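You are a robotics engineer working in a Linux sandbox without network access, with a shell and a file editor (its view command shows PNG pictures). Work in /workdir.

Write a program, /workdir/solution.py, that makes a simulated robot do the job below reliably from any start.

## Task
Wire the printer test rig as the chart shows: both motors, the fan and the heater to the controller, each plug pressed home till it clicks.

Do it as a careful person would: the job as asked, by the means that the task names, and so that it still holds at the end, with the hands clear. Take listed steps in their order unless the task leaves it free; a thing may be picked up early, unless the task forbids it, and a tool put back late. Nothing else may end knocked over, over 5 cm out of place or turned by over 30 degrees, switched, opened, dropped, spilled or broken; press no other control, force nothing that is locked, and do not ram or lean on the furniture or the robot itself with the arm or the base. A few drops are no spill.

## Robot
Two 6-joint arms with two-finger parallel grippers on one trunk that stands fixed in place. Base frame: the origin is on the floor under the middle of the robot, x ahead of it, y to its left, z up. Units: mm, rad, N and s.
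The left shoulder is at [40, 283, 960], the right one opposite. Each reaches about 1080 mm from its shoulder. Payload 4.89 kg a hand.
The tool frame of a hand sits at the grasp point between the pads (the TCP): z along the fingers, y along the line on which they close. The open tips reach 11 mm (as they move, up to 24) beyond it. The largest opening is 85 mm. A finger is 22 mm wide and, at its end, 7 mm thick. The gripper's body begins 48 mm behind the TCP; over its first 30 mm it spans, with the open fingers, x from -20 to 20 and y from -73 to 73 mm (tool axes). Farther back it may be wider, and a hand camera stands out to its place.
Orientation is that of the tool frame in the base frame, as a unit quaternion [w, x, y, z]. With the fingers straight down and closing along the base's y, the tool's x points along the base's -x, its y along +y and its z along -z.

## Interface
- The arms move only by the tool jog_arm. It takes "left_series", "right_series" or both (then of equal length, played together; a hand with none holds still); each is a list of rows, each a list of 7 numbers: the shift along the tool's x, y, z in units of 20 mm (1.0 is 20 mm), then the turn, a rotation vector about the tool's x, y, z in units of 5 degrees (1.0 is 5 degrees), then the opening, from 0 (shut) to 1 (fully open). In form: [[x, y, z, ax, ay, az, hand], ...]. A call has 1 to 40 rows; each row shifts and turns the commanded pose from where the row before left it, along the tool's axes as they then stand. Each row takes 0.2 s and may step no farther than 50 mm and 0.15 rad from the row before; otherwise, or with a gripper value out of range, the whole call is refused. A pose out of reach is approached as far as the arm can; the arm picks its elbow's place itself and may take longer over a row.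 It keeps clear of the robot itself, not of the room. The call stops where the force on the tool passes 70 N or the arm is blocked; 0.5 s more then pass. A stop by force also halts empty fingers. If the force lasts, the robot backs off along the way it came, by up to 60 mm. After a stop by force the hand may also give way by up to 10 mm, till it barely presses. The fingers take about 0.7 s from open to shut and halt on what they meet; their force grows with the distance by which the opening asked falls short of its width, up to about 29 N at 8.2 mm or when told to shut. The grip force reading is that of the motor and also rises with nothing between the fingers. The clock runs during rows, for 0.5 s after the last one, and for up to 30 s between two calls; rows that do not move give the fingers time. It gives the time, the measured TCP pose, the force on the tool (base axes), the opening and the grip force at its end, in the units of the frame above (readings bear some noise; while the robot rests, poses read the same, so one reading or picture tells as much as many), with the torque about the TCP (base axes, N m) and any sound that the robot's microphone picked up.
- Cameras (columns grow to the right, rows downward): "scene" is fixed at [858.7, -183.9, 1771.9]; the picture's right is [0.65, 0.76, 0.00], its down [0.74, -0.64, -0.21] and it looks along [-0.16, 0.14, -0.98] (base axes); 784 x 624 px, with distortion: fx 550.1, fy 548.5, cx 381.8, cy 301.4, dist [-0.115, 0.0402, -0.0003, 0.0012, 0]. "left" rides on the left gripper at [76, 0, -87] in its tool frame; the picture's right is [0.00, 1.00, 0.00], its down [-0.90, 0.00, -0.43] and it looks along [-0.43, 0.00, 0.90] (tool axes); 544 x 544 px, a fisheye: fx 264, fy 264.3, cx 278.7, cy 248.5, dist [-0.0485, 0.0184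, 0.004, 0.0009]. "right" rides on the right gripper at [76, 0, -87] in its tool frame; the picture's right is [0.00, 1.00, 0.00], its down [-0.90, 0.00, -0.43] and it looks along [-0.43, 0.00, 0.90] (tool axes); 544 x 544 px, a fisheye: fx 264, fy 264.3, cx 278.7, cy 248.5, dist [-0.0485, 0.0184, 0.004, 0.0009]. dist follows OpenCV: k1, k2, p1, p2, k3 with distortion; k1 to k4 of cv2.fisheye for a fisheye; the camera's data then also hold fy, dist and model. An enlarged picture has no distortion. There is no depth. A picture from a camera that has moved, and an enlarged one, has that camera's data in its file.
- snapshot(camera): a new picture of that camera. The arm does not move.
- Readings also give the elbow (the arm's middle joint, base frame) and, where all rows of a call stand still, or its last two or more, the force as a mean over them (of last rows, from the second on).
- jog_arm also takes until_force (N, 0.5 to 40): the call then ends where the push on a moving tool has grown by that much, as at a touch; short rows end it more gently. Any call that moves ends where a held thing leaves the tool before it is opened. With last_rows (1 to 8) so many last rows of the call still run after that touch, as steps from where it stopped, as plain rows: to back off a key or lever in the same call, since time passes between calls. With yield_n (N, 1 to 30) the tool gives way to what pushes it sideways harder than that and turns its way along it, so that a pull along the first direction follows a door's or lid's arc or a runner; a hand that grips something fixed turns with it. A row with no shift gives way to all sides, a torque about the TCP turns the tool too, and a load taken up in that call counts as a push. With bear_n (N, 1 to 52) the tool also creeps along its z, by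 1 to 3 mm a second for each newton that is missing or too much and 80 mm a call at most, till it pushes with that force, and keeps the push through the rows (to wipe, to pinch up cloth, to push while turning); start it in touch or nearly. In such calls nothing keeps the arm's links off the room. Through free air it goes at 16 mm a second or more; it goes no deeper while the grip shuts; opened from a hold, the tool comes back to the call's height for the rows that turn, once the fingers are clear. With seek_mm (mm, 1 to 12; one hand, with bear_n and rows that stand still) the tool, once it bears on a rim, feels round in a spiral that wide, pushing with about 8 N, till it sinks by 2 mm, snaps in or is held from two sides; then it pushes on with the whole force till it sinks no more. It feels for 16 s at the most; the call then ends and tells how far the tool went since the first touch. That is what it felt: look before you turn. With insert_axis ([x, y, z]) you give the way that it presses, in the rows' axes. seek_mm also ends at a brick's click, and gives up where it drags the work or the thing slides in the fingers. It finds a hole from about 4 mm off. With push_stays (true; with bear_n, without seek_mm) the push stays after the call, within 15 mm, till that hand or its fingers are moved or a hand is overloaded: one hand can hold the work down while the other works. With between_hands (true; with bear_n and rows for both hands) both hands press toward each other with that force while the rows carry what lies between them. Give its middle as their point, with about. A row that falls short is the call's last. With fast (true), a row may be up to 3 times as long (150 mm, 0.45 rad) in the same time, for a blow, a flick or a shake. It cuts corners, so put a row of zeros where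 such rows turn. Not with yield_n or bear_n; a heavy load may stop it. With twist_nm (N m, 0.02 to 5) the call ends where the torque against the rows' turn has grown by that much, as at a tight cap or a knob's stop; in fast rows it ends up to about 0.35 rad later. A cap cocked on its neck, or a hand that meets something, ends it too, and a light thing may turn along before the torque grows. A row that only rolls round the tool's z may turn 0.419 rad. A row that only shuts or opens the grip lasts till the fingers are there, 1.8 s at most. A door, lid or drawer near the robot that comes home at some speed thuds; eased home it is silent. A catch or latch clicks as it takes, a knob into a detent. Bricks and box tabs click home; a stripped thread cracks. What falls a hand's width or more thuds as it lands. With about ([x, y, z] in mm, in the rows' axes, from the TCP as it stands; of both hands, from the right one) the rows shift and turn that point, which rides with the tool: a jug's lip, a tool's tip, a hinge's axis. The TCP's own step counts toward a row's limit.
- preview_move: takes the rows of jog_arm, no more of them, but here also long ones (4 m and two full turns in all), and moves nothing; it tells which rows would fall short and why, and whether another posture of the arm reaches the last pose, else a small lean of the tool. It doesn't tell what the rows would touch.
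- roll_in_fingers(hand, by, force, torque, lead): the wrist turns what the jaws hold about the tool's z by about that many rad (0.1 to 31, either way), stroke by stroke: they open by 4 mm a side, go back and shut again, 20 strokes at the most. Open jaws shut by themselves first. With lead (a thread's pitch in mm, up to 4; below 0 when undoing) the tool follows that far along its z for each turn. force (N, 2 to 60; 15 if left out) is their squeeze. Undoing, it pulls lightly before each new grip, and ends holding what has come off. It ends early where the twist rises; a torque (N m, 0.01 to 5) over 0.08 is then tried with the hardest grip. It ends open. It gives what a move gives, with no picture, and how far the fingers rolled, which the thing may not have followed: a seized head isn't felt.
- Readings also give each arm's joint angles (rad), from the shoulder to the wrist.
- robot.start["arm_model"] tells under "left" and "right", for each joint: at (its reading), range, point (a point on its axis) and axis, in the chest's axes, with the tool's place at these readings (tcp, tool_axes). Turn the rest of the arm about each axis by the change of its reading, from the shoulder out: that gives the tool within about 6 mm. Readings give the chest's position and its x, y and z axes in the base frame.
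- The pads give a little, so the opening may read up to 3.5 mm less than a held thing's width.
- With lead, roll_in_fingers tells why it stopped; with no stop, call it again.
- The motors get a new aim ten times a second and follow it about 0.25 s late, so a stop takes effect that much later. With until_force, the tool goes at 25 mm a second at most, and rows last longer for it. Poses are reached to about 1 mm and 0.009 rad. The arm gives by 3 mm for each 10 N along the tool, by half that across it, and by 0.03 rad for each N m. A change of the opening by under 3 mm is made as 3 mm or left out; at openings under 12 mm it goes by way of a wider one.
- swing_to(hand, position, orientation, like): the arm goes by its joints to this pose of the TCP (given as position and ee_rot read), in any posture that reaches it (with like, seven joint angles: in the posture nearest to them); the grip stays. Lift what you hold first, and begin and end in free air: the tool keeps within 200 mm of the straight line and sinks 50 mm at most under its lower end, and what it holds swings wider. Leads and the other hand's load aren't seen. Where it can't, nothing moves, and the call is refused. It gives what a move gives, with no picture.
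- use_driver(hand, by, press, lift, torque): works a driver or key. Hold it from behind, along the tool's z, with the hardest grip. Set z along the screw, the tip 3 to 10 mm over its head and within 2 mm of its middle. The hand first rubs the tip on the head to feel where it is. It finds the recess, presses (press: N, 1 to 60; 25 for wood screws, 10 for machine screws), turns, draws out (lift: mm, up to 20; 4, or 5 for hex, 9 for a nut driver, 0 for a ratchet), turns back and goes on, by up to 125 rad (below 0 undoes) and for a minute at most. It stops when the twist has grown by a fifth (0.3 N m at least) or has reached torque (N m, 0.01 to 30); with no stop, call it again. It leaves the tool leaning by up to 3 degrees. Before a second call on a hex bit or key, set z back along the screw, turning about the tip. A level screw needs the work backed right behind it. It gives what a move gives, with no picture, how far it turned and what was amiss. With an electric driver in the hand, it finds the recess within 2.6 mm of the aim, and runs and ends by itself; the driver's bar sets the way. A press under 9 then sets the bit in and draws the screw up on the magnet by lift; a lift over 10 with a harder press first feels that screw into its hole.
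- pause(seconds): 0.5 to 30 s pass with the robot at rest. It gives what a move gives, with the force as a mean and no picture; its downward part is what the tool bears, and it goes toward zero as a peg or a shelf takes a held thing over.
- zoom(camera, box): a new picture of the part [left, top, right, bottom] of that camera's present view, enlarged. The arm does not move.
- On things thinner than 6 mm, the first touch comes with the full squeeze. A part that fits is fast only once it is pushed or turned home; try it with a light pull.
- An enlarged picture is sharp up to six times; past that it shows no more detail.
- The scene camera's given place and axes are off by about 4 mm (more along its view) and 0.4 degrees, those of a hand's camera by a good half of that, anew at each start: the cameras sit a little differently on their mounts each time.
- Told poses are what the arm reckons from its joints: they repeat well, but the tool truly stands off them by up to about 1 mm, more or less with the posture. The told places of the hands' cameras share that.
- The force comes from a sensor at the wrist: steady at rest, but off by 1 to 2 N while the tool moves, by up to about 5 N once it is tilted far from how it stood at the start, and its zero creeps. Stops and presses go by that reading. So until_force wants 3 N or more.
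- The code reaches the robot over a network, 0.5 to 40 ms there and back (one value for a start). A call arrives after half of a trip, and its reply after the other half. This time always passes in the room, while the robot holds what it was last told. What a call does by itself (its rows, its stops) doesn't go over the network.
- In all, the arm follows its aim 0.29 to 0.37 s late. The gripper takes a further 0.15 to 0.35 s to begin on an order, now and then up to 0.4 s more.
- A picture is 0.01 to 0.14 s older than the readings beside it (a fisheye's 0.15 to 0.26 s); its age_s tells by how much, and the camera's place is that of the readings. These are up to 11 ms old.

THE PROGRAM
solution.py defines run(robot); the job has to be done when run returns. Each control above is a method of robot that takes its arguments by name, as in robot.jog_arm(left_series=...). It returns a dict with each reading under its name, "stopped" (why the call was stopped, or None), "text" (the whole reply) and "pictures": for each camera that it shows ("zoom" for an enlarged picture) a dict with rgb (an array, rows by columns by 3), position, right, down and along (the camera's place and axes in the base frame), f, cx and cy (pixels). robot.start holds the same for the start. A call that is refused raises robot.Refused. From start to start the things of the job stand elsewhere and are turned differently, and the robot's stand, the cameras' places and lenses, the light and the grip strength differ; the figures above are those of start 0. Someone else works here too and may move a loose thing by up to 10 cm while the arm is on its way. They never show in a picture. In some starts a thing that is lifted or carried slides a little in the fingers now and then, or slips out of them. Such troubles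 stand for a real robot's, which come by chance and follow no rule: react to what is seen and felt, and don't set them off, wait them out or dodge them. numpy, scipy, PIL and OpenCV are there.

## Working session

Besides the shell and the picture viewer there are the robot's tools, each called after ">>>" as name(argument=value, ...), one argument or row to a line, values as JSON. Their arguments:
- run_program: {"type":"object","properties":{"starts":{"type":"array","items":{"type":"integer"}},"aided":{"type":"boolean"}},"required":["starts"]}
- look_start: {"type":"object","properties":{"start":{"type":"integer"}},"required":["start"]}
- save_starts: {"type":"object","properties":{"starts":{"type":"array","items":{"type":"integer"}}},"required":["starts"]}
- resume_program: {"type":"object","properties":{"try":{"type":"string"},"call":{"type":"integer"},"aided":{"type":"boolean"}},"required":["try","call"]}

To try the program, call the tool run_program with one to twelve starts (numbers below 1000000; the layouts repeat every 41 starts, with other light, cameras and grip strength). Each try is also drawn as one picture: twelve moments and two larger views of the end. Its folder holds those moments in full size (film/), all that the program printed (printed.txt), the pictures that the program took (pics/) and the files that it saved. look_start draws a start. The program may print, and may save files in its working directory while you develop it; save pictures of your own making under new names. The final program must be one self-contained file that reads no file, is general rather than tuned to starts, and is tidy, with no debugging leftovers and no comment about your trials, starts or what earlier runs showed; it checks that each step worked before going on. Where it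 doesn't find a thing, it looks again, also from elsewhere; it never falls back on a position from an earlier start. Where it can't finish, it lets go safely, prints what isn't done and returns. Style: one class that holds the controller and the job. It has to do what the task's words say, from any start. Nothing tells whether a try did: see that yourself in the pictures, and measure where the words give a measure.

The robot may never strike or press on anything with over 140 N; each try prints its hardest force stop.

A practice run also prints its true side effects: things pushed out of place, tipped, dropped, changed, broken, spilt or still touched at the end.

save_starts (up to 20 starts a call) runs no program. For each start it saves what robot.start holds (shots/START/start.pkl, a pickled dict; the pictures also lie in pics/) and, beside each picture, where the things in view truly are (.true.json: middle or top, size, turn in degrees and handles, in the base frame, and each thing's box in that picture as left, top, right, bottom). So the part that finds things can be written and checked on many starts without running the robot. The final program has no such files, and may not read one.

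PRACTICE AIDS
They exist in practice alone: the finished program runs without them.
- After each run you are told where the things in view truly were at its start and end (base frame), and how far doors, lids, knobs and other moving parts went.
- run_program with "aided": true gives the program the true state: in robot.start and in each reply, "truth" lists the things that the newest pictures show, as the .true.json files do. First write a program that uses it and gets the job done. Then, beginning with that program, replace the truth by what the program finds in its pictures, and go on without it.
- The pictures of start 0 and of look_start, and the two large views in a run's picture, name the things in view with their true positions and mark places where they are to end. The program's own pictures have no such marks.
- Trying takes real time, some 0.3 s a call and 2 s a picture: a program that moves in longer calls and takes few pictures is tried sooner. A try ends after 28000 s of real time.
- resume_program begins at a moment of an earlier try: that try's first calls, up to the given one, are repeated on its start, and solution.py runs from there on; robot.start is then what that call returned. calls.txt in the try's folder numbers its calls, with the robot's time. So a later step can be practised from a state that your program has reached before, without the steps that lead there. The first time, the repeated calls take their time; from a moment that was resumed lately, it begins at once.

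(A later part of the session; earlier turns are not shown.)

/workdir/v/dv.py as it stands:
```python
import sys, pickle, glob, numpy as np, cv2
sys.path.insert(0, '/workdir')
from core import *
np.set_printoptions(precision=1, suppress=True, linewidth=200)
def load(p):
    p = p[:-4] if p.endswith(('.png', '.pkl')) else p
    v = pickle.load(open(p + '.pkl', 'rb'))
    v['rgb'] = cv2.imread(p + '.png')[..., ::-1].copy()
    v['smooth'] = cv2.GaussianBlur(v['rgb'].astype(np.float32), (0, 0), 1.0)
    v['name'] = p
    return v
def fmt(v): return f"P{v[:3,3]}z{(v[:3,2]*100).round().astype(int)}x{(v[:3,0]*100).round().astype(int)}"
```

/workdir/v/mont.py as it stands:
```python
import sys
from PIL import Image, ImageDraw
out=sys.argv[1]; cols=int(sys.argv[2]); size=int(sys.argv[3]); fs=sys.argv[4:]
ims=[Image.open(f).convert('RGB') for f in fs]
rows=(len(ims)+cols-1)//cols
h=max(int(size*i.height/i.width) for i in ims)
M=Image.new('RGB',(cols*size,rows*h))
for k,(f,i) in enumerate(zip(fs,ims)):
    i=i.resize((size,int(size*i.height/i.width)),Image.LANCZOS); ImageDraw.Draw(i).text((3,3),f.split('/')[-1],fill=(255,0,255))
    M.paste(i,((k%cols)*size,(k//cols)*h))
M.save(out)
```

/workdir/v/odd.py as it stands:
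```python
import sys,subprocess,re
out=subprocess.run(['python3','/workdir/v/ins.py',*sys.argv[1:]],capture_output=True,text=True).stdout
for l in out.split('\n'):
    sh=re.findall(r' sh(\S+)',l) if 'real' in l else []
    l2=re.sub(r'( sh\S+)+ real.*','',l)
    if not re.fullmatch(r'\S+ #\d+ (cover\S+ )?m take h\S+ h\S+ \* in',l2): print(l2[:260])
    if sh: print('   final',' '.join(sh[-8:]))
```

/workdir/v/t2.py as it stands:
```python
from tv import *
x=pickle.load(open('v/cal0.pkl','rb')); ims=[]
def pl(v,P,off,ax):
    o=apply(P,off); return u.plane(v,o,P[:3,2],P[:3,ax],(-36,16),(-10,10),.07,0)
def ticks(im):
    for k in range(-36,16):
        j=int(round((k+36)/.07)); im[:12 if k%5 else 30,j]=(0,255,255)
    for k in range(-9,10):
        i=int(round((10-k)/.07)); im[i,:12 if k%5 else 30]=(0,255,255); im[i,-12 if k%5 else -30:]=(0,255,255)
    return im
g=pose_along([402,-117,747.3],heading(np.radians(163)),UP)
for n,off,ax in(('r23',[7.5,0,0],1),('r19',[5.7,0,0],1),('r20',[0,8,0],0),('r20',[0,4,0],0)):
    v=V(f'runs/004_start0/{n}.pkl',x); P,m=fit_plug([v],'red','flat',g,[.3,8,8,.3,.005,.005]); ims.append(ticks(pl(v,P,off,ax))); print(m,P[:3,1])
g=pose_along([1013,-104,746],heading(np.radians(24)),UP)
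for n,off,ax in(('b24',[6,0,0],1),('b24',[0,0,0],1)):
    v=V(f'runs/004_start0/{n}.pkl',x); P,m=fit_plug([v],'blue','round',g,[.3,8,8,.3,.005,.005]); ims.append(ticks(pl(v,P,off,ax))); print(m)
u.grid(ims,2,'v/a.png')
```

>>> run_program(
  starts=[41,45,48,49,50,52,53,54,55,57,58,59],
  aided=true,
)

```text
start 41: the program ran to its end; ended at 807 s after 531 calls; force stops 0; side effects: none; picture: runs/028_start41/film.png
truly, at the start (base frame, mm): red lead middle [513.0, -173.0, 743.0]; red plug middle [400.0, -163.0, 747.0], turned -17.0 degrees; red plug middle [413.0, -121.0, 747.0], turned -8.0 degrees; green lead middle [443.0, -4.0, 743.0]; green plug middle [344.0, -58.0, 747.0], turned 16.0 degrees; green plug middle [330.0, -16.0, 747.0], turned -179.0 degrees; blue lead middle [909.0, -168.0, 742.0]; blue plug middle [1019.0, -149.0, 746.0], turned 159.0 degrees; blue plug middle [1003.0, -108.0, 746.0], turned -154.0 degrees; yellow lead middle [920.0, -49.0, 742.0]; yellow plug middle [1027.0, -19.0, 746.0], turned -137.0 degrees; yellow plug middle [1007.0, 20.0, 746.0], turned -159.0 degrees; wiring chart middle [617.0, 342.0, 873.0], turned 4.0 degrees
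truly, at the end (base frame, mm): red lead middle [543.0, 115.0, 872.0]; red plug middle [620.0, 82.0, 790.0], turned 0.0 degrees; red plug middle [445.0, 82.0, 790.0], turned 0.0 degrees; green lead middle [606.0, 133.0, 818.0]; green plug middle [660.0, 82.0, 791.0], turned 180.0 degrees; green plug middle [530.0, 82.0, 790.0], turned 0.0 degrees; blue lead middle [790.0, 78.0, 817.0]; blue plug middle [700.0, 82.0, 792.0], turned -90.0 degrees; blue plug middle [830.0, 82.0, 792.0], turned -91.0 degrees; yellow lead middle [833.0, 80.0, 820.0]; yellow plug middle [740.0, 82.0, 792.0], turned -150.0 degrees; yellow plug middle [915.0, 82.0, 792.0], turned -101.0 degrees

start 45: the program ran to its end; ended at 705 s after 431 calls; force stops 0; side effects: none; picture: runs/028_start45/film.png
truly, at the start (base frame, mm): red lead middle [494.0, -182.0, 743.0]; red plug middle [381.0, -176.0, 747.0], turned -15.0 degrees; red plug middle [392.0, -134.0, 747.0], turned -5.0 degrees; green lead middle [373.0, -85.0, 743.0]; green plug middle [264.0, -52.0, 747.0], turned -36.0 degrees; green plug middle [286.0, -14.0, 747.0], turned -21.0 degrees; blue lead middle [852.0, -114.0, 742.0]; blue plug middle [950.0, -168.0, 746.0], turned 121.0 degrees; blue plug middle [963.0, -126.0, 746.0], turned 168.0 degrees; yellow lead middle [761.0, -38.0, 742.0]; yellow plug middle [867.0, -74.0, 746.0], turned -171.0 degrees; yellow plug middle [872.0, -30.0, 746.0], turned 167.0 degrees; wiring chart middle [631.0, 336.0, 873.0], turned 3.0 degrees
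truly, at the end (base frame, mm): red lead middle [508.0, 106.0, 816.0]; red plug middle [570.0, 82.0, 790.0], turned 1.0 degrees; red plug middle [395.0, 82.0, 791.0], turned 0.0 degrees; green lead middle [575.0, 131.0, 819.0]; green plug middle [610.0, 82.0, 790.0], turned 1.0 degrees; green plug middle [480.0, 82.0, 790.0], turned 1.0 degrees; blue lead middle [694.0, 138.0, 820.0]; blue plug middle [650.0, 81.0, 792.0], turned -61.0 degrees; blue plug middle [780.0, 82.0, 792.0], turned -90.0 degrees; yellow lead middle [767.0, 100.0, 808.0]; yellow plug middle [690.0, 81.0, 792.0], turned -137.0 degrees; yellow plug middle [865.0, 82.0, 792.0], turned -90.0 degrees; wiring chart middle [631.0, 336.0, 873.0], turned 3.0 degrees

start 48: the program ran to its end; ended at 745 s after 463 calls; force stops 0; side effects: none; picture: runs/028_start48/film.png
truly, at the start (base frame, mm): red lead middle [518.0, -13.0, 744.0]; red plug middle [405.0, -25.0, 747.0], turned 25.0 degrees; red plug middle [409.0, 19.0, 748.0], turned -5.0 degrees; green lead middle [430.0, 51.0, 743.0]; green plug middle [318.0, 65.0, 747.0], turned -44.0 degrees; green plug middle [331.0, 107.0, 747.0], turned -7.0 degrees; blue lead middle [758.0, 23.0, 742.0]; blue plug middle [860.0, -22.0, 746.0], turned 126.0 degrees; blue plug middle [870.0, 21.0, 746.0], turned -118.0 degrees; yellow lead middle [892.0, 35.0, 742.0]; yellow plug middle [993.0, -20.0, 746.0], turned 129.0 degrees; yellow plug middle [990.0, 24.0, 746.0], turned -128.0 degrees; wiring chart middle [568.0, 457.0, 873.0], turned -1.0 degrees
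truly, at the end (base frame, mm): red lead middle [558.0, 209.0, 820.0]; red plug middle [620.0, 182.0, 790.0], turned -1.0 degrees; red plug middle [445.0, 182.0, 791.0], turned 0.0 degrees; green lead middle [623.0, 235.0, 826.0]; green plug middle [660.0, 182.0, 790.0], turned 0.0 degrees; green plug middle [530.0, 182.0, 790.0], turned 0.0 degrees; blue lead middle [756.0, 231.0, 811.0]; blue plug middle [830.0, 181.0, 792.0], turned -90.0 degrees; blue plug middle [700.0, 182.0, 792.0], turned 33.0 degrees; yellow lead middle [834.0, 236.0, 846.0]; yellow plug middle [740.0, 181.0, 793.0], turned -120.0 degrees; yellow plug middle [915.0, 182.0, 792.0], turned -129.0 degrees

start 49: the program ran to its end; ended at 589 s after 374 calls; force stops 0; side effects: none; picture: runs/028_start49/film.png
truly, at the start (base frame, mm): red lead middle [381.0, -98.0, 743.0]; red plug middle [272.0, -130.0, 747.0], turned 5.0 degrees; red plug middle [268.0, -86.0, 747.0], turned 12.0 degrees; green lead middle [548.0, -97.0, 743.0]; green plug middle [441.0, -60.0, 747.0], turned -53.0 degrees; green plug middle [463.0, -22.0, 747.0], turned -20.0 degrees; blue lead middle [772.0, -44.0, 743.0]; blue plug middle [844.0, -128.0, 746.0], turned 50.0 degrees; blue plug middle [872.0, -95.0, 746.0], turned -40.0 degrees; yellow lead middle [847.0, -42.0, 742.0]; yellow plug middle [958.0, -53.0, 746.0], turned 99.0 degrees; yellow plug middle [952.0, -10.0, 746.0], turned 142.0 degrees; wiring chart middle [584.0, 324.0, 873.0], turned -1.0 degrees
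truly, at the end (base frame, mm): red lead middle [504.0, 110.0, 821.0]; red plug middle [570.0, 82.0, 790.0], turned 1.0 degrees; red plug middle [395.0, 82.0, 791.0], turned 0.0 degrees; green lead middle [560.0, 126.0, 871.0]; green plug middle [610.0, 82.0, 790.0], turned 0.0 degrees; green plug middle [480.0, 82.0, 790.0], turned 0.0 degrees; blue lead middle [704.0, 76.0, 797.0]; blue plug middle [650.0, 81.0, 793.0], turned -121.0 degrees; blue plug middle [780.0, 81.0, 792.0], turned -105.0 degrees; yellow lead middle [760.0, 80.0, 803.0]; yellow plug middle [690.0, 81.0, 792.0], turned -149.0 degrees; yellow plug middle [865.0, 81.0, 792.0], turned -89.0 degrees

start 50: the program ran to its end; ended at 557 s after 339 calls; force stops 0; side effects: none; picture: runs/028_start50/film.png
truly, at the start (base frame, mm): red lead middle [548.0, -135.0, 743.0]; red plug middle [437.0, -153.0, 747.0], turned -2.0 degrees; red plug middle [438.0, -109.0, 747.0], turned 7.0 degrees; green lead middle [387.0, 11.0, 743.0]; green plug middle [287.0, 16.0, 747.0], turned -7.0 degrees; green plug middle [283.0, 60.0, 747.0], turned 59.0 degrees; blue lead middle [749.0, -63.0, 742.0]; blue plug middle [828.0, -142.0, 746.0], turned 104.0 degrees; blue plug middle [852.0, -105.0, 746.0], turned 151.0 degrees; yellow lead middle [848.0, -3.0, 742.0]; yellow plug middle [945.0, -58.0, 746.0], turned 178.0 degrees; yellow plug middle [959.0, -16.0, 746.0], turned 156.0 degrees; wiring chart middle [690.0, 360.0, 873.0], turned -1.0 degrees
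truly, at the end (base frame, mm): red lead middle [507.0, 106.0, 809.0]; red plug middle [570.0, 82.0, 790.0], turned 0.0 degrees; red plug middle [395.0, 82.0, 790.0], turned 0.0 degrees; green lead middle [566.0, 118.0, 813.0]; green plug middle [610.0, 82.0, 791.0], turned 0.0 degrees; green plug middle [480.0, 82.0, 791.0], turned 0.0 degrees; blue lead middle [708.0, 141.0, 816.0]; blue plug middle [650.0, 82.0, 792.0], turned -149.0 degrees; blue plug middle [780.0, 82.0, 792.0], turned -90.0 degrees; yellow lead middle [761.0, 80.0, 803.0]; yellow plug middle [690.0, 82.0, 792.0], turned -151.0 degrees; yellow plug middle [865.0, 82.0, 792.0], turned -88.0 degrees; wiring chart middle [690.0, 360.0, 873.0], turned -1.0 degrees

start 52: the program ran to its end; ended at 541 s after 340 calls; force stops 0; side effects: none; picture: runs/028_start52/film.png
truly, at the start (base frame, mm): red lead middle [385.0, -260.0, 743.0]; red plug middle [276.0, -228.0, 747.0], turned -28.0 degrees; red plug middle [296.0, -189.0, 747.0], turned -19.0 degrees; green lead middle [386.0, -81.0, 743.0]; green plug middle [297.0, -119.0, 747.0], turned 19.0 degrees; green plug middle [270.0, -83.0, 747.0], turned 143.0 degrees; blue lead middle [884.0, -263.0, 742.0]; blue plug middle [991.0, -231.0, 746.0], turned 166.0 degrees; blue plug middle [971.0, -193.0, 746.0], turned -147.0 degrees; yellow lead middle [835.0, -104.0, 742.0]; yellow plug middle [944.0, -129.0, 746.0], turned -166.0 degrees; yellow plug middle [945.0, -85.0, 746.0], turned 172.0 degrees; wiring chart middle [656.0, 227.0, 873.0], turned 1.0 degrees
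truly, at the end (base frame, mm): red lead middle [512.0, 4.0, 817.0]; red plug middle [570.0, -18.0, 791.0], turned 1.0 degrees; red plug middle [395.0, -18.0, 791.0], turned 0.0 degrees; green lead middle [556.0, 33.0, 816.0]; green plug middle [610.0, -18.0, 790.0], turned 180.0 degrees; green plug middle [480.0, -18.0, 791.0], turned 0.0 degrees; blue lead middle [738.0, -43.0, 801.0]; blue plug middle [650.0, -18.0, 792.0], turned -151.0 degrees; blue plug middle [780.0, -18.0, 792.0], turned -91.0 degrees; yellow lead middle [768.0, -32.0, 811.0]; yellow plug middle [690.0, -19.0, 793.0], turned -149.0 degrees; yellow plug middle [865.0, -18.0, 792.0], turned -85.0 degrees; wiring chart middle [656.0, 227.0, 873.0], turned 1.0 degrees

start 53: the program ran to its end; ended at 539 s after 341 calls; force stops 0; side effects: none; picture: runs/028_start53/film.png
truly, at the start (base frame, mm): red lead middle [474.0, -120.0, 743.0]; red plug middle [376.0, -177.0, 747.0], turned 18.0 degrees; red plug middle [362.0, -135.0, 747.0], turned 27.0 degrees; green lead middle [530.0, -17.0, 743.0]; green plug middle [422.0, -50.0, 747.0], turned -1.0 degrees; green plug middle [418.0, -7.0, 747.0], turned 17.0 degrees; blue lead middle [758.0, -181.0, 742.0]; blue plug middle [869.0, -190.0, 746.0], turned 145.0 degrees; blue plug middle [864.0, -146.0, 746.0], turned -168.0 degrees; yellow lead middle [749.0, 4.0, 742.0]; yellow plug middle [841.0, -50.0, 746.0], turned 153.0 degrees; yellow plug middle [862.0, -11.0, 746.0], turned 156.0 degrees; wiring chart middle [713.0, 328.0, 873.0], turned 0.0 degrees
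truly, at the end (base frame, mm): red lead middle [495.0, 127.0, 860.0]; red plug middle [570.0, 82.0, 790.0], turned 1.0 degrees; red plug middle [395.0, 82.0, 791.0], turned 0.0 degrees; green lead middle [550.0, 140.0, 816.0]; green plug middle [610.0, 82.0, 790.0], turned 180.0 degrees; green plug middle [480.0, 82.0, 790.0], turned 0.0 degrees; blue lead middle [709.0, 141.0, 827.0]; blue plug middle [650.0, 81.0, 792.0], turned -150.0 degrees; blue plug middle [780.0, 81.0, 792.0], turned -85.0 degrees; yellow lead middle [771.0, 135.0, 857.0]; yellow plug middle [690.0, 81.0, 793.0], turned -139.0 degrees; yellow plug middle [865.0, 81.0, 792.0], turned -90.0 degrees; wiring chart middle [713.0, 328.0, 873.0], turned 0.0 degrees

start 54: the program ran to its end; ended at 536 s after 339 calls; force stops 0; side effects: none; picture: runs/028_start54/film.png
truly, at the start (base frame, mm): red lead middle [535.0, -92.0, 744.0]; red plug middle [441.0, -151.0, 747.0], turned 85.0 degrees; red plug middle [424.0, -118.0, 748.0], turned 28.0 degrees; green lead middle [513.0, -57.0, 743.0]; green plug middle [401.0, -64.0, 747.0], turned 113.0 degrees; green plug middle [407.0, -20.0, 747.0], turned 103.0 degrees; blue lead middle [742.0, -150.0, 742.0]; blue plug middle [853.0, -163.0, 746.0], turned 143.0 degrees; blue plug middle [849.0, -119.0, 746.0], turned -170.0 degrees; yellow lead middle [792.0, -15.0, 742.0]; yellow plug middle [896.0, -55.0, 746.0], turned -173.0 degrees; yellow plug middle [903.0, -11.0, 746.0], turned 165.0 degrees; wiring chart middle [657.0, 322.0, 873.0], turned -1.0 degrees
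truly, at the end (base frame, mm): red lead middle [505.0, 110.0, 821.0]; red plug middle [570.0, 82.0, 791.0], turned 0.0 degrees; red plug middle [395.0, 82.0, 791.0], turned 0.0 degrees; green lead middle [552.0, 137.0, 814.0]; green plug middle [610.0, 82.0, 790.0], turned -180.0 degrees; green plug middle [480.0, 82.0, 790.0], turned 0.0 degrees; blue lead middle [709.0, 142.0, 824.0]; blue plug middle [650.0, 82.0, 792.0], turned -150.0 degrees; blue plug middle [780.0, 82.0, 792.0], turned -85.0 degrees; yellow lead middle [760.0, 85.0, 806.0]; yellow plug middle [690.0, 82.0, 792.0], turned -150.0 degrees; yellow plug middle [865.0, 82.0, 792.0], turned -86.0 degrees; wiring chart middle [657.0, 322.0, 873.0], turned -1.0 degrees

start 55: the program ran to its end; ended at 546 s after 343 calls; force stops 0; side effects: none; picture: runs/028_start55/film.png
truly, at the start (base frame, mm): red lead middle [518.0, -187.0, 743.0]; red plug middle [405.0, -180.0, 747.0], turned -15.0 degrees; red plug middle [416.0, -138.0, 747.0], turned -6.0 degrees; green lead middle [511.0, -36.0, 743.0]; green plug middle [401.0, -65.0, 747.0], turned -4.0 degrees; green plug middle [399.0, -21.0, 747.0], turned 14.0 degrees; blue lead middle [950.0, -90.0, 742.0]; blue plug middle [1062.0, -83.0, 746.0], turned 152.0 degrees; blue plug middle [1051.0, -41.0, 746.0], turned -161.0 degrees; yellow lead middle [764.0, -21.0, 742.0]; yellow plug middle [868.0, -60.0, 746.0], turned -173.0 degrees; yellow plug middle [875.0, -16.0, 746.0], turned 165.0 degrees; wiring chart middle [636.0, 351.0, 873.0], turned 2.0 degrees
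truly, at the end (base frame, mm): red lead middle [555.0, 109.0, 821.0]; red plug middle [620.0, 82.0, 790.0], turned 1.0 degrees; red plug middle [445.0, 82.0, 791.0], turned 0.0 degrees; green lead middle [618.0, 137.0, 843.0]; green plug middle [660.0, 82.0, 790.0], turned 1.0 degrees; green plug middle [530.0, 82.0, 790.0], turned 0.0 degrees; blue lead middle [758.0, 137.0, 818.0]; blue plug middle [700.0, 81.0, 792.0], turned -151.0 degrees; blue plug middle [831.0, 81.0, 793.0], turned -84.0 degrees; yellow lead middle [827.0, 136.0, 856.0]; yellow plug middle [740.0, 81.0, 792.0], turned -150.0 degrees; yellow plug middle [915.0, 81.0, 792.0], turned -99.0 degrees

start 57: the program ran to its end; ended at 577 s after 355 calls; force stops 0; side effects: none; picture: runs/028_start57/film.png
truly, at the start (base frame, mm): red lead middle [454.0, -241.0, 743.0]; red plug middle [341.0, -249.0, 747.0], turned -7.0 degrees; red plug middle [346.0, -206.0, 747.0], turned 1.0 degrees; green lead middle [331.0, -7.0, 743.0]; green plug middle [260.0, 32.0, 747.0], turned -27.0 degrees; green plug middle [259.0, 76.0, 747.0], turned 53.0 degrees; blue lead middle [722.0, -187.0, 742.0]; blue plug middle [825.0, -230.0, 746.0], turned 127.0 degrees; blue plug middle [833.0, -187.0, 746.0], turned 174.0 degrees; yellow lead middle [743.0, -98.0, 742.0]; yellow plug middle [854.0, -100.0, 746.0], turned -154.0 degrees; yellow plug middle [847.0, -57.0, 746.0], turned -176.0 degrees; wiring chart middle [610.0, 287.0, 873.0], turned -4.0 degrees
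truly, at the end (base frame, mm): red lead middle [509.0, 56.0, 813.0]; red plug middle [570.0, 32.0, 790.0], turned 0.0 degrees; red plug middle [395.0, 32.0, 791.0], turned 0.0 degrees; green lead middle [552.0, 75.0, 817.0]; green plug middle [610.0, 32.0, 790.0], turned -180.0 degrees; green plug middle [480.0, 32.0, 791.0], turned 1.0 degrees; blue lead middle [709.0, 92.0, 824.0]; blue plug middle [650.0, 32.0, 792.0], turned -150.0 degrees; blue plug middle [780.0, 32.0, 792.0], turned -90.0 degrees; yellow lead middle [776.0, 84.0, 859.0]; yellow plug middle [690.0, 31.0, 793.0], turned -146.0 degrees; yellow plug middle [865.0, 32.0, 792.0], turned -77.0 degrees; wiring chart middle [610.0, 287.0, 873.0], turned -4.0 degrees

start 58: the program ran to its end; ended at 694 s after 424 calls; force stops 0; side effects: none; picture: runs/028_start58/film.png
truly, at the start (base frame, mm): red lead middle [425.0, -105.0, 743.0]; red plug middle [316.0, -128.0, 747.0], turned 2.0 degrees; red plug middle [313.0, -84.0, 747.0], turned 20.0 degrees; green lead middle [543.0, -68.0, 743.0]; green plug middle [430.0, -70.0, 747.0], turned -18.0 degrees; green plug middle [438.0, -27.0, 747.0], turned 0.0 degrees; blue lead middle [877.0, -133.0, 742.0]; blue plug middle [989.0, -125.0, 746.0], turned 153.0 degrees; blue plug middle [977.0, -83.0, 746.0], turned -160.0 degrees; yellow lead middle [846.0, 18.0, 742.0]; yellow plug middle [934.0, -22.0, 746.0], turned 74.0 degrees; yellow plug middle [960.0, 13.0, 746.0], turned -156.0 degrees; wiring chart middle [568.0, 345.0, 873.0], turned 5.0 degrees
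truly, at the end (base frame, mm): red lead middle [491.0, 77.0, 883.0]; red plug middle [570.0, 82.0, 790.0], turned 0.0 degrees; red plug middle [395.0, 82.0, 791.0], turned 0.0 degrees; green lead middle [573.0, 136.0, 835.0]; green plug middle [610.0, 82.0, 791.0], turned 1.0 degrees; green plug middle [480.0, 82.0, 791.0], turned 0.0 degrees; blue lead middle [733.0, 55.0, 801.0]; blue plug middle [650.0, 82.0, 792.0], turned -148.0 degrees; blue plug middle [780.0, 82.0, 792.0], turned -94.0 degrees; yellow lead middle [762.0, 58.0, 800.0]; yellow plug middle [690.0, 81.0, 792.0], turned -150.0 degrees; yellow plug middle [865.0, 81.0, 792.0], turned -63.0 degrees

start 59: the program ran to its end; ended at 654 s after 399 calls; force stops 0; side effects: none; picture: runs/028_start59/film.png
truly, at the start (base frame, mm): red lead middle [452.0, -158.0, 743.0]; red plug middle [340.0, -142.0, 747.0], turned -20.0 degrees; red plug middle [355.0, -100.0, 747.0], turned -11.0 degrees; green lead middle [444.0, 6.0, 743.0]; green plug middle [341.0, -37.0, 747.0], turned 12.0 degrees; green plug middle [330.0, 5.0, 747.0], turned 32.0 degrees; blue lead middle [849.0, -140.0, 743.0]; blue plug middle [960.0, -145.0, 746.0], turned -100.0 degrees; blue plug middle [953.0, -102.0, 746.0], turned 127.0 degrees; yellow lead middle [751.0, -126.0, 742.0]; yellow plug middle [862.0, -120.0, 746.0], turned -155.0 degrees; yellow plug middle [851.0, -78.0, 746.0], turned -171.0 degrees; wiring chart middle [530.0, 332.0, 873.0], turned -3.0 degrees
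truly, at the end (base frame, mm): red lead middle [493.0, 112.0, 875.0]; red plug middle [570.0, 82.0, 790.0], turned 1.0 degrees; red plug middle [395.0, 82.0, 790.0], turned 0.0 degrees; green lead middle [572.0, 134.0, 823.0]; green plug middle [610.0, 82.0, 790.0], turned 0.0 degrees; green plug middle [480.0, 82.0, 790.0], turned 0.0 degrees; blue lead middle [684.0, 133.0, 838.0]; blue plug middle [650.0, 81.0, 792.0], turned -60.0 degrees; blue plug middle [780.0, 82.0, 792.0], turned -87.0 degrees; yellow lead middle [761.0, 85.0, 806.0]; yellow plug middle [690.0, 81.0, 792.0], turned -149.0 degrees; yellow plug middle [865.0, 81.0, 793.0], turned -85.0 degrees
```

```bash
cd /workdir
mkdir -p backup && cp -r src backup/src_028; python3 v/odd.py runs/028_*
```

```text
== runs/028_start41
fan,con #210 m RELOCATE#219 !'the cord of an awkward plug cannot be reached')
fan,con #230 m RELOCATE#239 !'the cord of an awkward plug cannot be reached')
fan,con #250 m RELOCATE#259 !'the cord of an awkward plug cannot be reached')
fan,con #270 m RELOCATE#279 !'the cord of an awkward plug cannot be reached')
fan,con #290 m RELOCATE#299 !'the cord of an awkward plug cannot be reached')
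fan,con #310 m RELOCATE#319 !'the cord of an awkward plug cannot be reached')
fan,con #330 m RELOCATE#339 !'the cord of an awkward plug cannot be reached')
heater,con #386 m RELOCATE#395 !'the plug lay awkwardly and was moved')
heater,con #415 m take h099:.58 h100:.63 * in sh-0.3 sh-0.1 sh-0.0 sh-0.1 sh0.80 sh0.38 sh0.33
   final 0.04 -0.1 -0.2 -0.3 0.23 0.16 0.48 0.52
== runs/028_start45
Y,con #65 m take h021:.63 h022:.67 !'the plug has turned in the fingers') LAY_DOWN#89
Y,con #93 m RELOCATE#106 !'the plug lay awkwardly and was moved')
fan,con #271 m RELOCATE#280 !'the plug lay awkwardly and was moved')
   final -0.2 -0.0 -0.2 -0.0 0.04 0.52 0.14 0.55
== runs/028_start48
fan,dev #176 m m take h040:.59 h041:.65 * in
fan,con #215 m RELOCATE#224 !'the plug lay awkwardly and was moved')
heater,con #315 m RELOCATE#324 !'the plug lay awkwardly and was moved')
heater,con #344 m RELOCATE#353 !'the plug lay awkwardly and was moved')
heater,con #373 m RELOCATE#382 !'the plug lay awkwardly and was moved')
   final -0.2 0.16 -0.2 -0.2 0.35 0.36 0.55 0.24
== runs/028_start49
fan,con #210 m RELOCATE#219 !'the plug lay awkwardly and was moved')
   final -0.6 -0.7 -0.8 -0.4 -0.3 -0.6 -0.3 -0.2
== runs/028_start50
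   final -0.0 0.38 0.11 0.32 0.77 0.51 0.74 0.61
== runs/028_start52
   final 0.01 0.18 -0.1 -0.2 0.65 0.30 0.34 0.14
== runs/028_start53
   final -0.6 0.07 -0.7 -0.5 -0.2 0.23 -0.0 0.00
== runs/028_start54
   final 0.10 0.15 -0.1 0.08 0.69 0.71 0.65 0.59
== runs/028_start55
   final -0.3 0.21 -0.3 -0.0 0.24 0.49 -0.0 0.36
== runs/028_start57
Y,dev #29 m take h015:.68 h016:.70 twT in PRESS_FROM_BEHIND#68 * in
   final 0.15 0.40 0.33 -0.2 0.71 0.60 0.80 0.39
== runs/028_start58
Y,con #65 m take h021:.60 !'the arm was stopped: stopped in row 8 (right hand): the held thing left the tool;
Y,con #86 m take h026:.64 h027:.65 !'the hand has no room at the socket') LAY_DOWN#110
Y,con #114 m RELOCATE#127 !'the plug lay awkwardly and was moved')
   final -0.3 0.14 0.08 -0.1 0.71 0.11 0.21 0.37
== runs/028_start59
fan,con #209 m RELOCATE#218 !'the plug lay awkwardly and was moved')
fan,con #238 m RELOCATE#247 !'the plug lay awkwardly and was moved')
   final -0.4 -0.4 -0.4 -0.6 0.33 0.25 0.08 0.42
```

View /workdir/runs/028_start41/film.png

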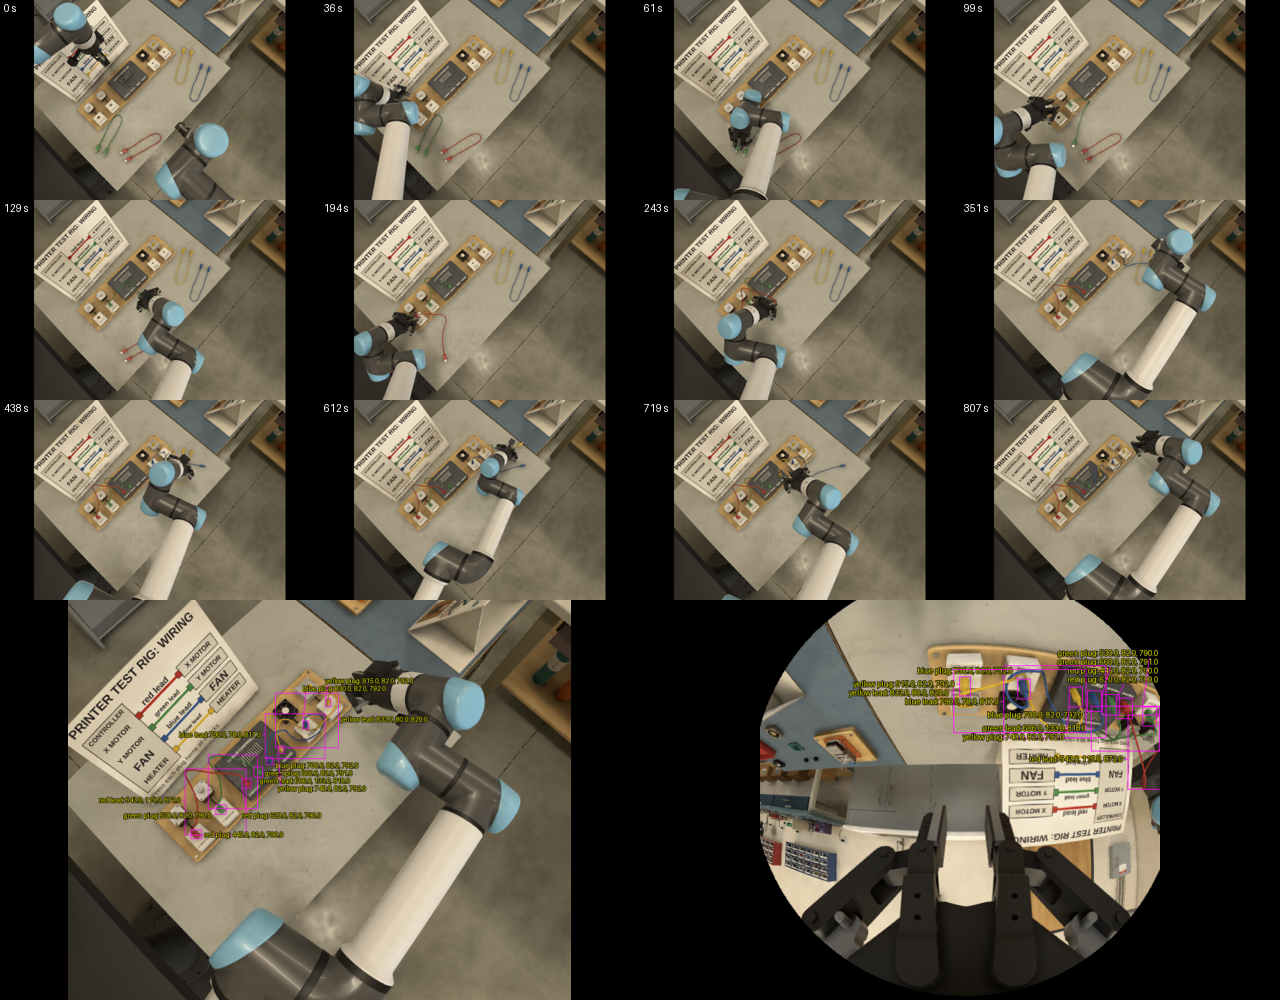

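```bash
cd /workdir && awk '/^> connect.*#210/,/^> connect.*#230/' runs/028_start41/log.txt | grep "pic \|^< measure\|finger_room\|plan_reloc" | cut -c1-150; echo; grep -B9 "^! insert.*turned" runs/028_start45/log.txt | cut -c1-130; grep -A4 "^> check_hold" runs/028_start45/log.txt | sed -n 13,17p | cut -c1-130; echo; awk '/^> connect.*#315/,/^> connect.*#402/' runs/028_start48/log.txt | grep "^< measure\|finger_room\|^< plan_reloc\|fit_plug\|stopped" | cut -c1-330; echo;  grep -B5 "^! insert.*no room" runs/028_start58/log.txt | cut -c1-130 | grep -v "pic\|way_in"
```

```text
    pic v041_cords_on
    pic v042_fetch
    pic v043_measure
< measure [{..},P[1015.2 -120.9  747.3]z[ 59 -81   0]x[  0   0 100]]
< finger_room [45.00,45.00]
> plan_relocation [fan,controller] P[1014.1 -121.4  748.2]z[ 57 -82   0]x[  0   0 100] #219
    pic v044_plan_relocation
    pic v045_plan_relocation
    pic v046_plan_relocation
! plan_relocation Setback('the cord of an awkward plug cannot be reached')

> way_in [Y motor,controller] #83
< way_in [[0. 0. 0.]]
    84 t131.6 P[591.1  -8.7 883.4]z[ 58   0 -82]x[-82   0 -58] F [-1.6 -0.2 -0.3] w 16.1 37.7 
    85 t133.4 P[592.6  82.4 882.6]z[ 57   0 -82]x[-82   0 -57] F [-1.5 -0.4 -0.3] w 16.1 38.0 
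    86 t134.9 P[592.   81.2 832.1]z[ 57   0 -82]x[-82   0 -57] F [-1.5  0.   0.1] w 16.1 37.8 
> check_hold #86
    pic v022_check_hold
      truth in tool green plug [-1.9 -0.2 27.2] 0.0 4 [609.0, 81.0, 811.0]
< fit_held [P[609.1  81.6 801.6]z[  -6    0 -100]x[-100    0    6],0.00,0.67]
! insert Setback('the plug has turned in the fingers')
> check_hold #81
    pic v021_check_hold
      truth in tool green plug [-4.  -0.6 27.7] -120.0 90 [313.0, -36.0, 816.0]
< fit_held [P[303.  -37.  816.8]z[-99 -16   0]x[  0   0 100],0.00,0.63]
> insert [Y motor,controller] #83

< fit_plug [P[944.5  57.3 747.1]z[ 48 -88   0]x[  0   0 100],0.97]
< measure [{..},P[944.5  57.3 747.1]z[ 48 -88   0]x[  0   0 100]]
< finger_room [45.00,45.00]
< plan_relocation [P[915.9 108.8 779.1]z[ 22  53 -82]x[32 76 57],P[927.9  81.8 866.7]z[ 22  53 -82]x[32 76 57],[P[787.8   9.6 861.5]z[ -5  57 -82]x[-7 82 57],P[784.9  14.6 800.2]z[ -5  57 -82]x[-7 82 57],P[774.6  32.4 774. ]z[ -5  57 -82]x[-7 82 57]]]
< fit_plug [P[947.5  56.9 747.1]z[ 52 -86   0]x[  0   0 100],0.98]
< measure [{..},P[947.5  56.9 747.1]z[ 52 -86   0]x[  0   0 100]]
< finger_room [45.00,45.00]
< plan_relocation [P[914.1 113.5 783.5]z[ 10  76 -64]x[ 8 64 77],P[929.2  78.7 890.6]z[ 10  76 -64]x[ 8 64 77],[P[743.5  46.5 878.9]z[ -7  76 -64]x[-6 64 77],P[737.7  56.6 804. ]z[ -7  76 -64]x[-6 64 77],P[725.5  77.7 771.8]z[ -7  76 -64]x[-6 64 77]]]
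< fit_plug [P[742.   42.1 747.1]z[  -2 -100    0]x[  0   0 100],0.87]
< measure [{..},P[742.   42.1 747.1]z[  -2 -100    0]x[  0   0 100]]
< finger_room [45.00,45.00]
< plan_relocation [P[770.7 136.3 785.5]z[   0    0 -100]x[-17 -99   0],P[753.8  86.4 919.5]z[   0    0 -100]x[-17 -99   0],[P[815.8  -0.5 906. ]z[   0    0 -100]x[ 82 -57   0],P[805.9  16.5 812.2]z[   0    0 -100]x[ 82 -57   0],P[791.   42.4 772. ]z[   0    0 -100]x[ 82 -57   0]]]

    107 t159.7 P[628.3  80.9 831.3]z[-64  -1 -77]x[ 77   0 -64] F [-0.7  0.1 -0.5] w 15.8 44.2 
> check_hold #107
      truth in tool green plug [-0.9 -0.3 27.3] -180.0 4 [610.0, 81.0, 811.0]
< fit_held [P[610.9  80.5 800.6]z[   7   -1 -100]x[100   0   7],0.00,0.65]
! insert Setback('the hand has no room at the socket')
```

```bash
cd /workdir && sed -i "s/for run,ids,ov,sock in .*/for run,ids,ov,sock in eval(sys.argv[1]):/" /tmp/t2.py && python3 /tmp/t2.py "(('028_start41',(44,45,46),42,('fan','controller')),)" | cut -c1-300 | head; L=$(awk '/^> connect.*#315/,/^> connect.*#402/' runs/028_start48/log.txt); echo "$L" | awk '/^< plan_reloc/{c=9} c-->0' | grep -v "^<\|^!\|PRINT" | cut -c1-120 | head -17;  P=$(echo "$L" | grep "pic.*plan_reloc" | awk 'NR%3==1{print "runs/028_start48/d/"$2".png"}'); python3 v/mont.py /tmp/m.png 3 440 runs/028_start41/d/v04[456]*.png $P
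```

```text
cord 9471 holds 241 [(array([1104.,  -84.,  794.]), 133), (array([1114.,  -83.,  785.]), 151), (array([1113.,  -83.,  787.]), 145)]
the cord of an awkward plug cannot be reached 1.2584559917449951
    334 t523.4 P[915.7 109.1 828.9]z[ 22  53 -82]x[32 76 57] F [0.9 0.4 0.4] w 13.6 0.0 
    335 t524.6 P[915.9 108.1 784.8]z[ 22  53 -82]x[32 76 57] F [0.6 0.2 0.8] w 13.6 0.0 
    336 t526.4 P[916.4 108.7 778.1]z[ 22  53 -82]x[32 76 57] F [ 1.2 -0.2  0.6] w 13.6 0.0 {'until_force': 3}
    337 t528.2 P[916.3 108.7 778.1]z[ 23  53 -82]x[32 75 58] F [ 1.1 -0.4 -0.1] w 0.0 21.6 
    338 t532.8 P[927.9  82.8 866.5]z[ 22  52 -82]x[32 76 57] F [0.6 0.8 0.5] w 0.0 22.1 {'until_force': 6}
    339 t539.6 P[788.5   9.4 861. ]z[ -5  57 -82]x[-7 82 57] F [ 1.5  0.3 -0.2] w 0.0 22.1 {'until_force': 7}
    340 t544.0 P[773.9  32.4 774.4]z[ -5  57 -82]x[-7 82 57] F [ 1.  -0.2  0.4] w 0.0 22.2 {'until_force': 6}
    341 t546.0 P[773.9  32.4 774.4]z[ -5  57 -82]x[-7 82 57] F [ 1.1 -0.3  0.7] w 25.8 0.1 
    363 t578.4 P[914.5 112.6 833.5]z[ 10  76 -65]x[ 8 64 76] F [1.6 1.  0.6] w 13.9 0.0 
    364 t579.6 P[914.  114.2 789. ]z[ 10  76 -64]x[ 8 64 76] F [2.3 0.3 1. ] w 13.9 0.0 
    365 t581.2 P[913.8 113.9 781.9]z[ 10  76 -64]x[ 8 64 77] F [1.8 0.3 0.5] w 13.9 0.1 {'until_force': 3}
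    366 t583.2 P[913.8 113.9 781.9]z[ 10  76 -64]x[ 8 64 77] F [1.9 0.2 0.4] w 2.7 27.1 
    367 t588.6 P[929.7  77.7 890. ]z[ 10  76 -64]x[ 9 64 77] F [2.  0.3 0. ] w 2.7 26.6 {'until_force': 6}
    368 t596.8 P[744.7  46.6 879.2]z[ -7  76 -64]x[-5 64 77] F [2.3 0.1 0.1] w 2.7 27.0 {'until_force': 7}
    369 t602.0 P[724.9  77.7 771.4]z[ -7  76 -65]x[-6 64 76] F [1.6 0.3 0.4] w 2.7 26.6 {'until_force': 6}
    370 t603.8 P[724.9  77.6 771.2]z[ -6  76 -64]x[-6 64 77] F [1.8 0.3 0.3] w 25.8 0.2 
    392 t633.6 P[770.7 136.4 836.5]z[   0    0 -100]x[-18 -98   0] F [ 0.2 -0.3  0.4] w 13.6 0.0 
```

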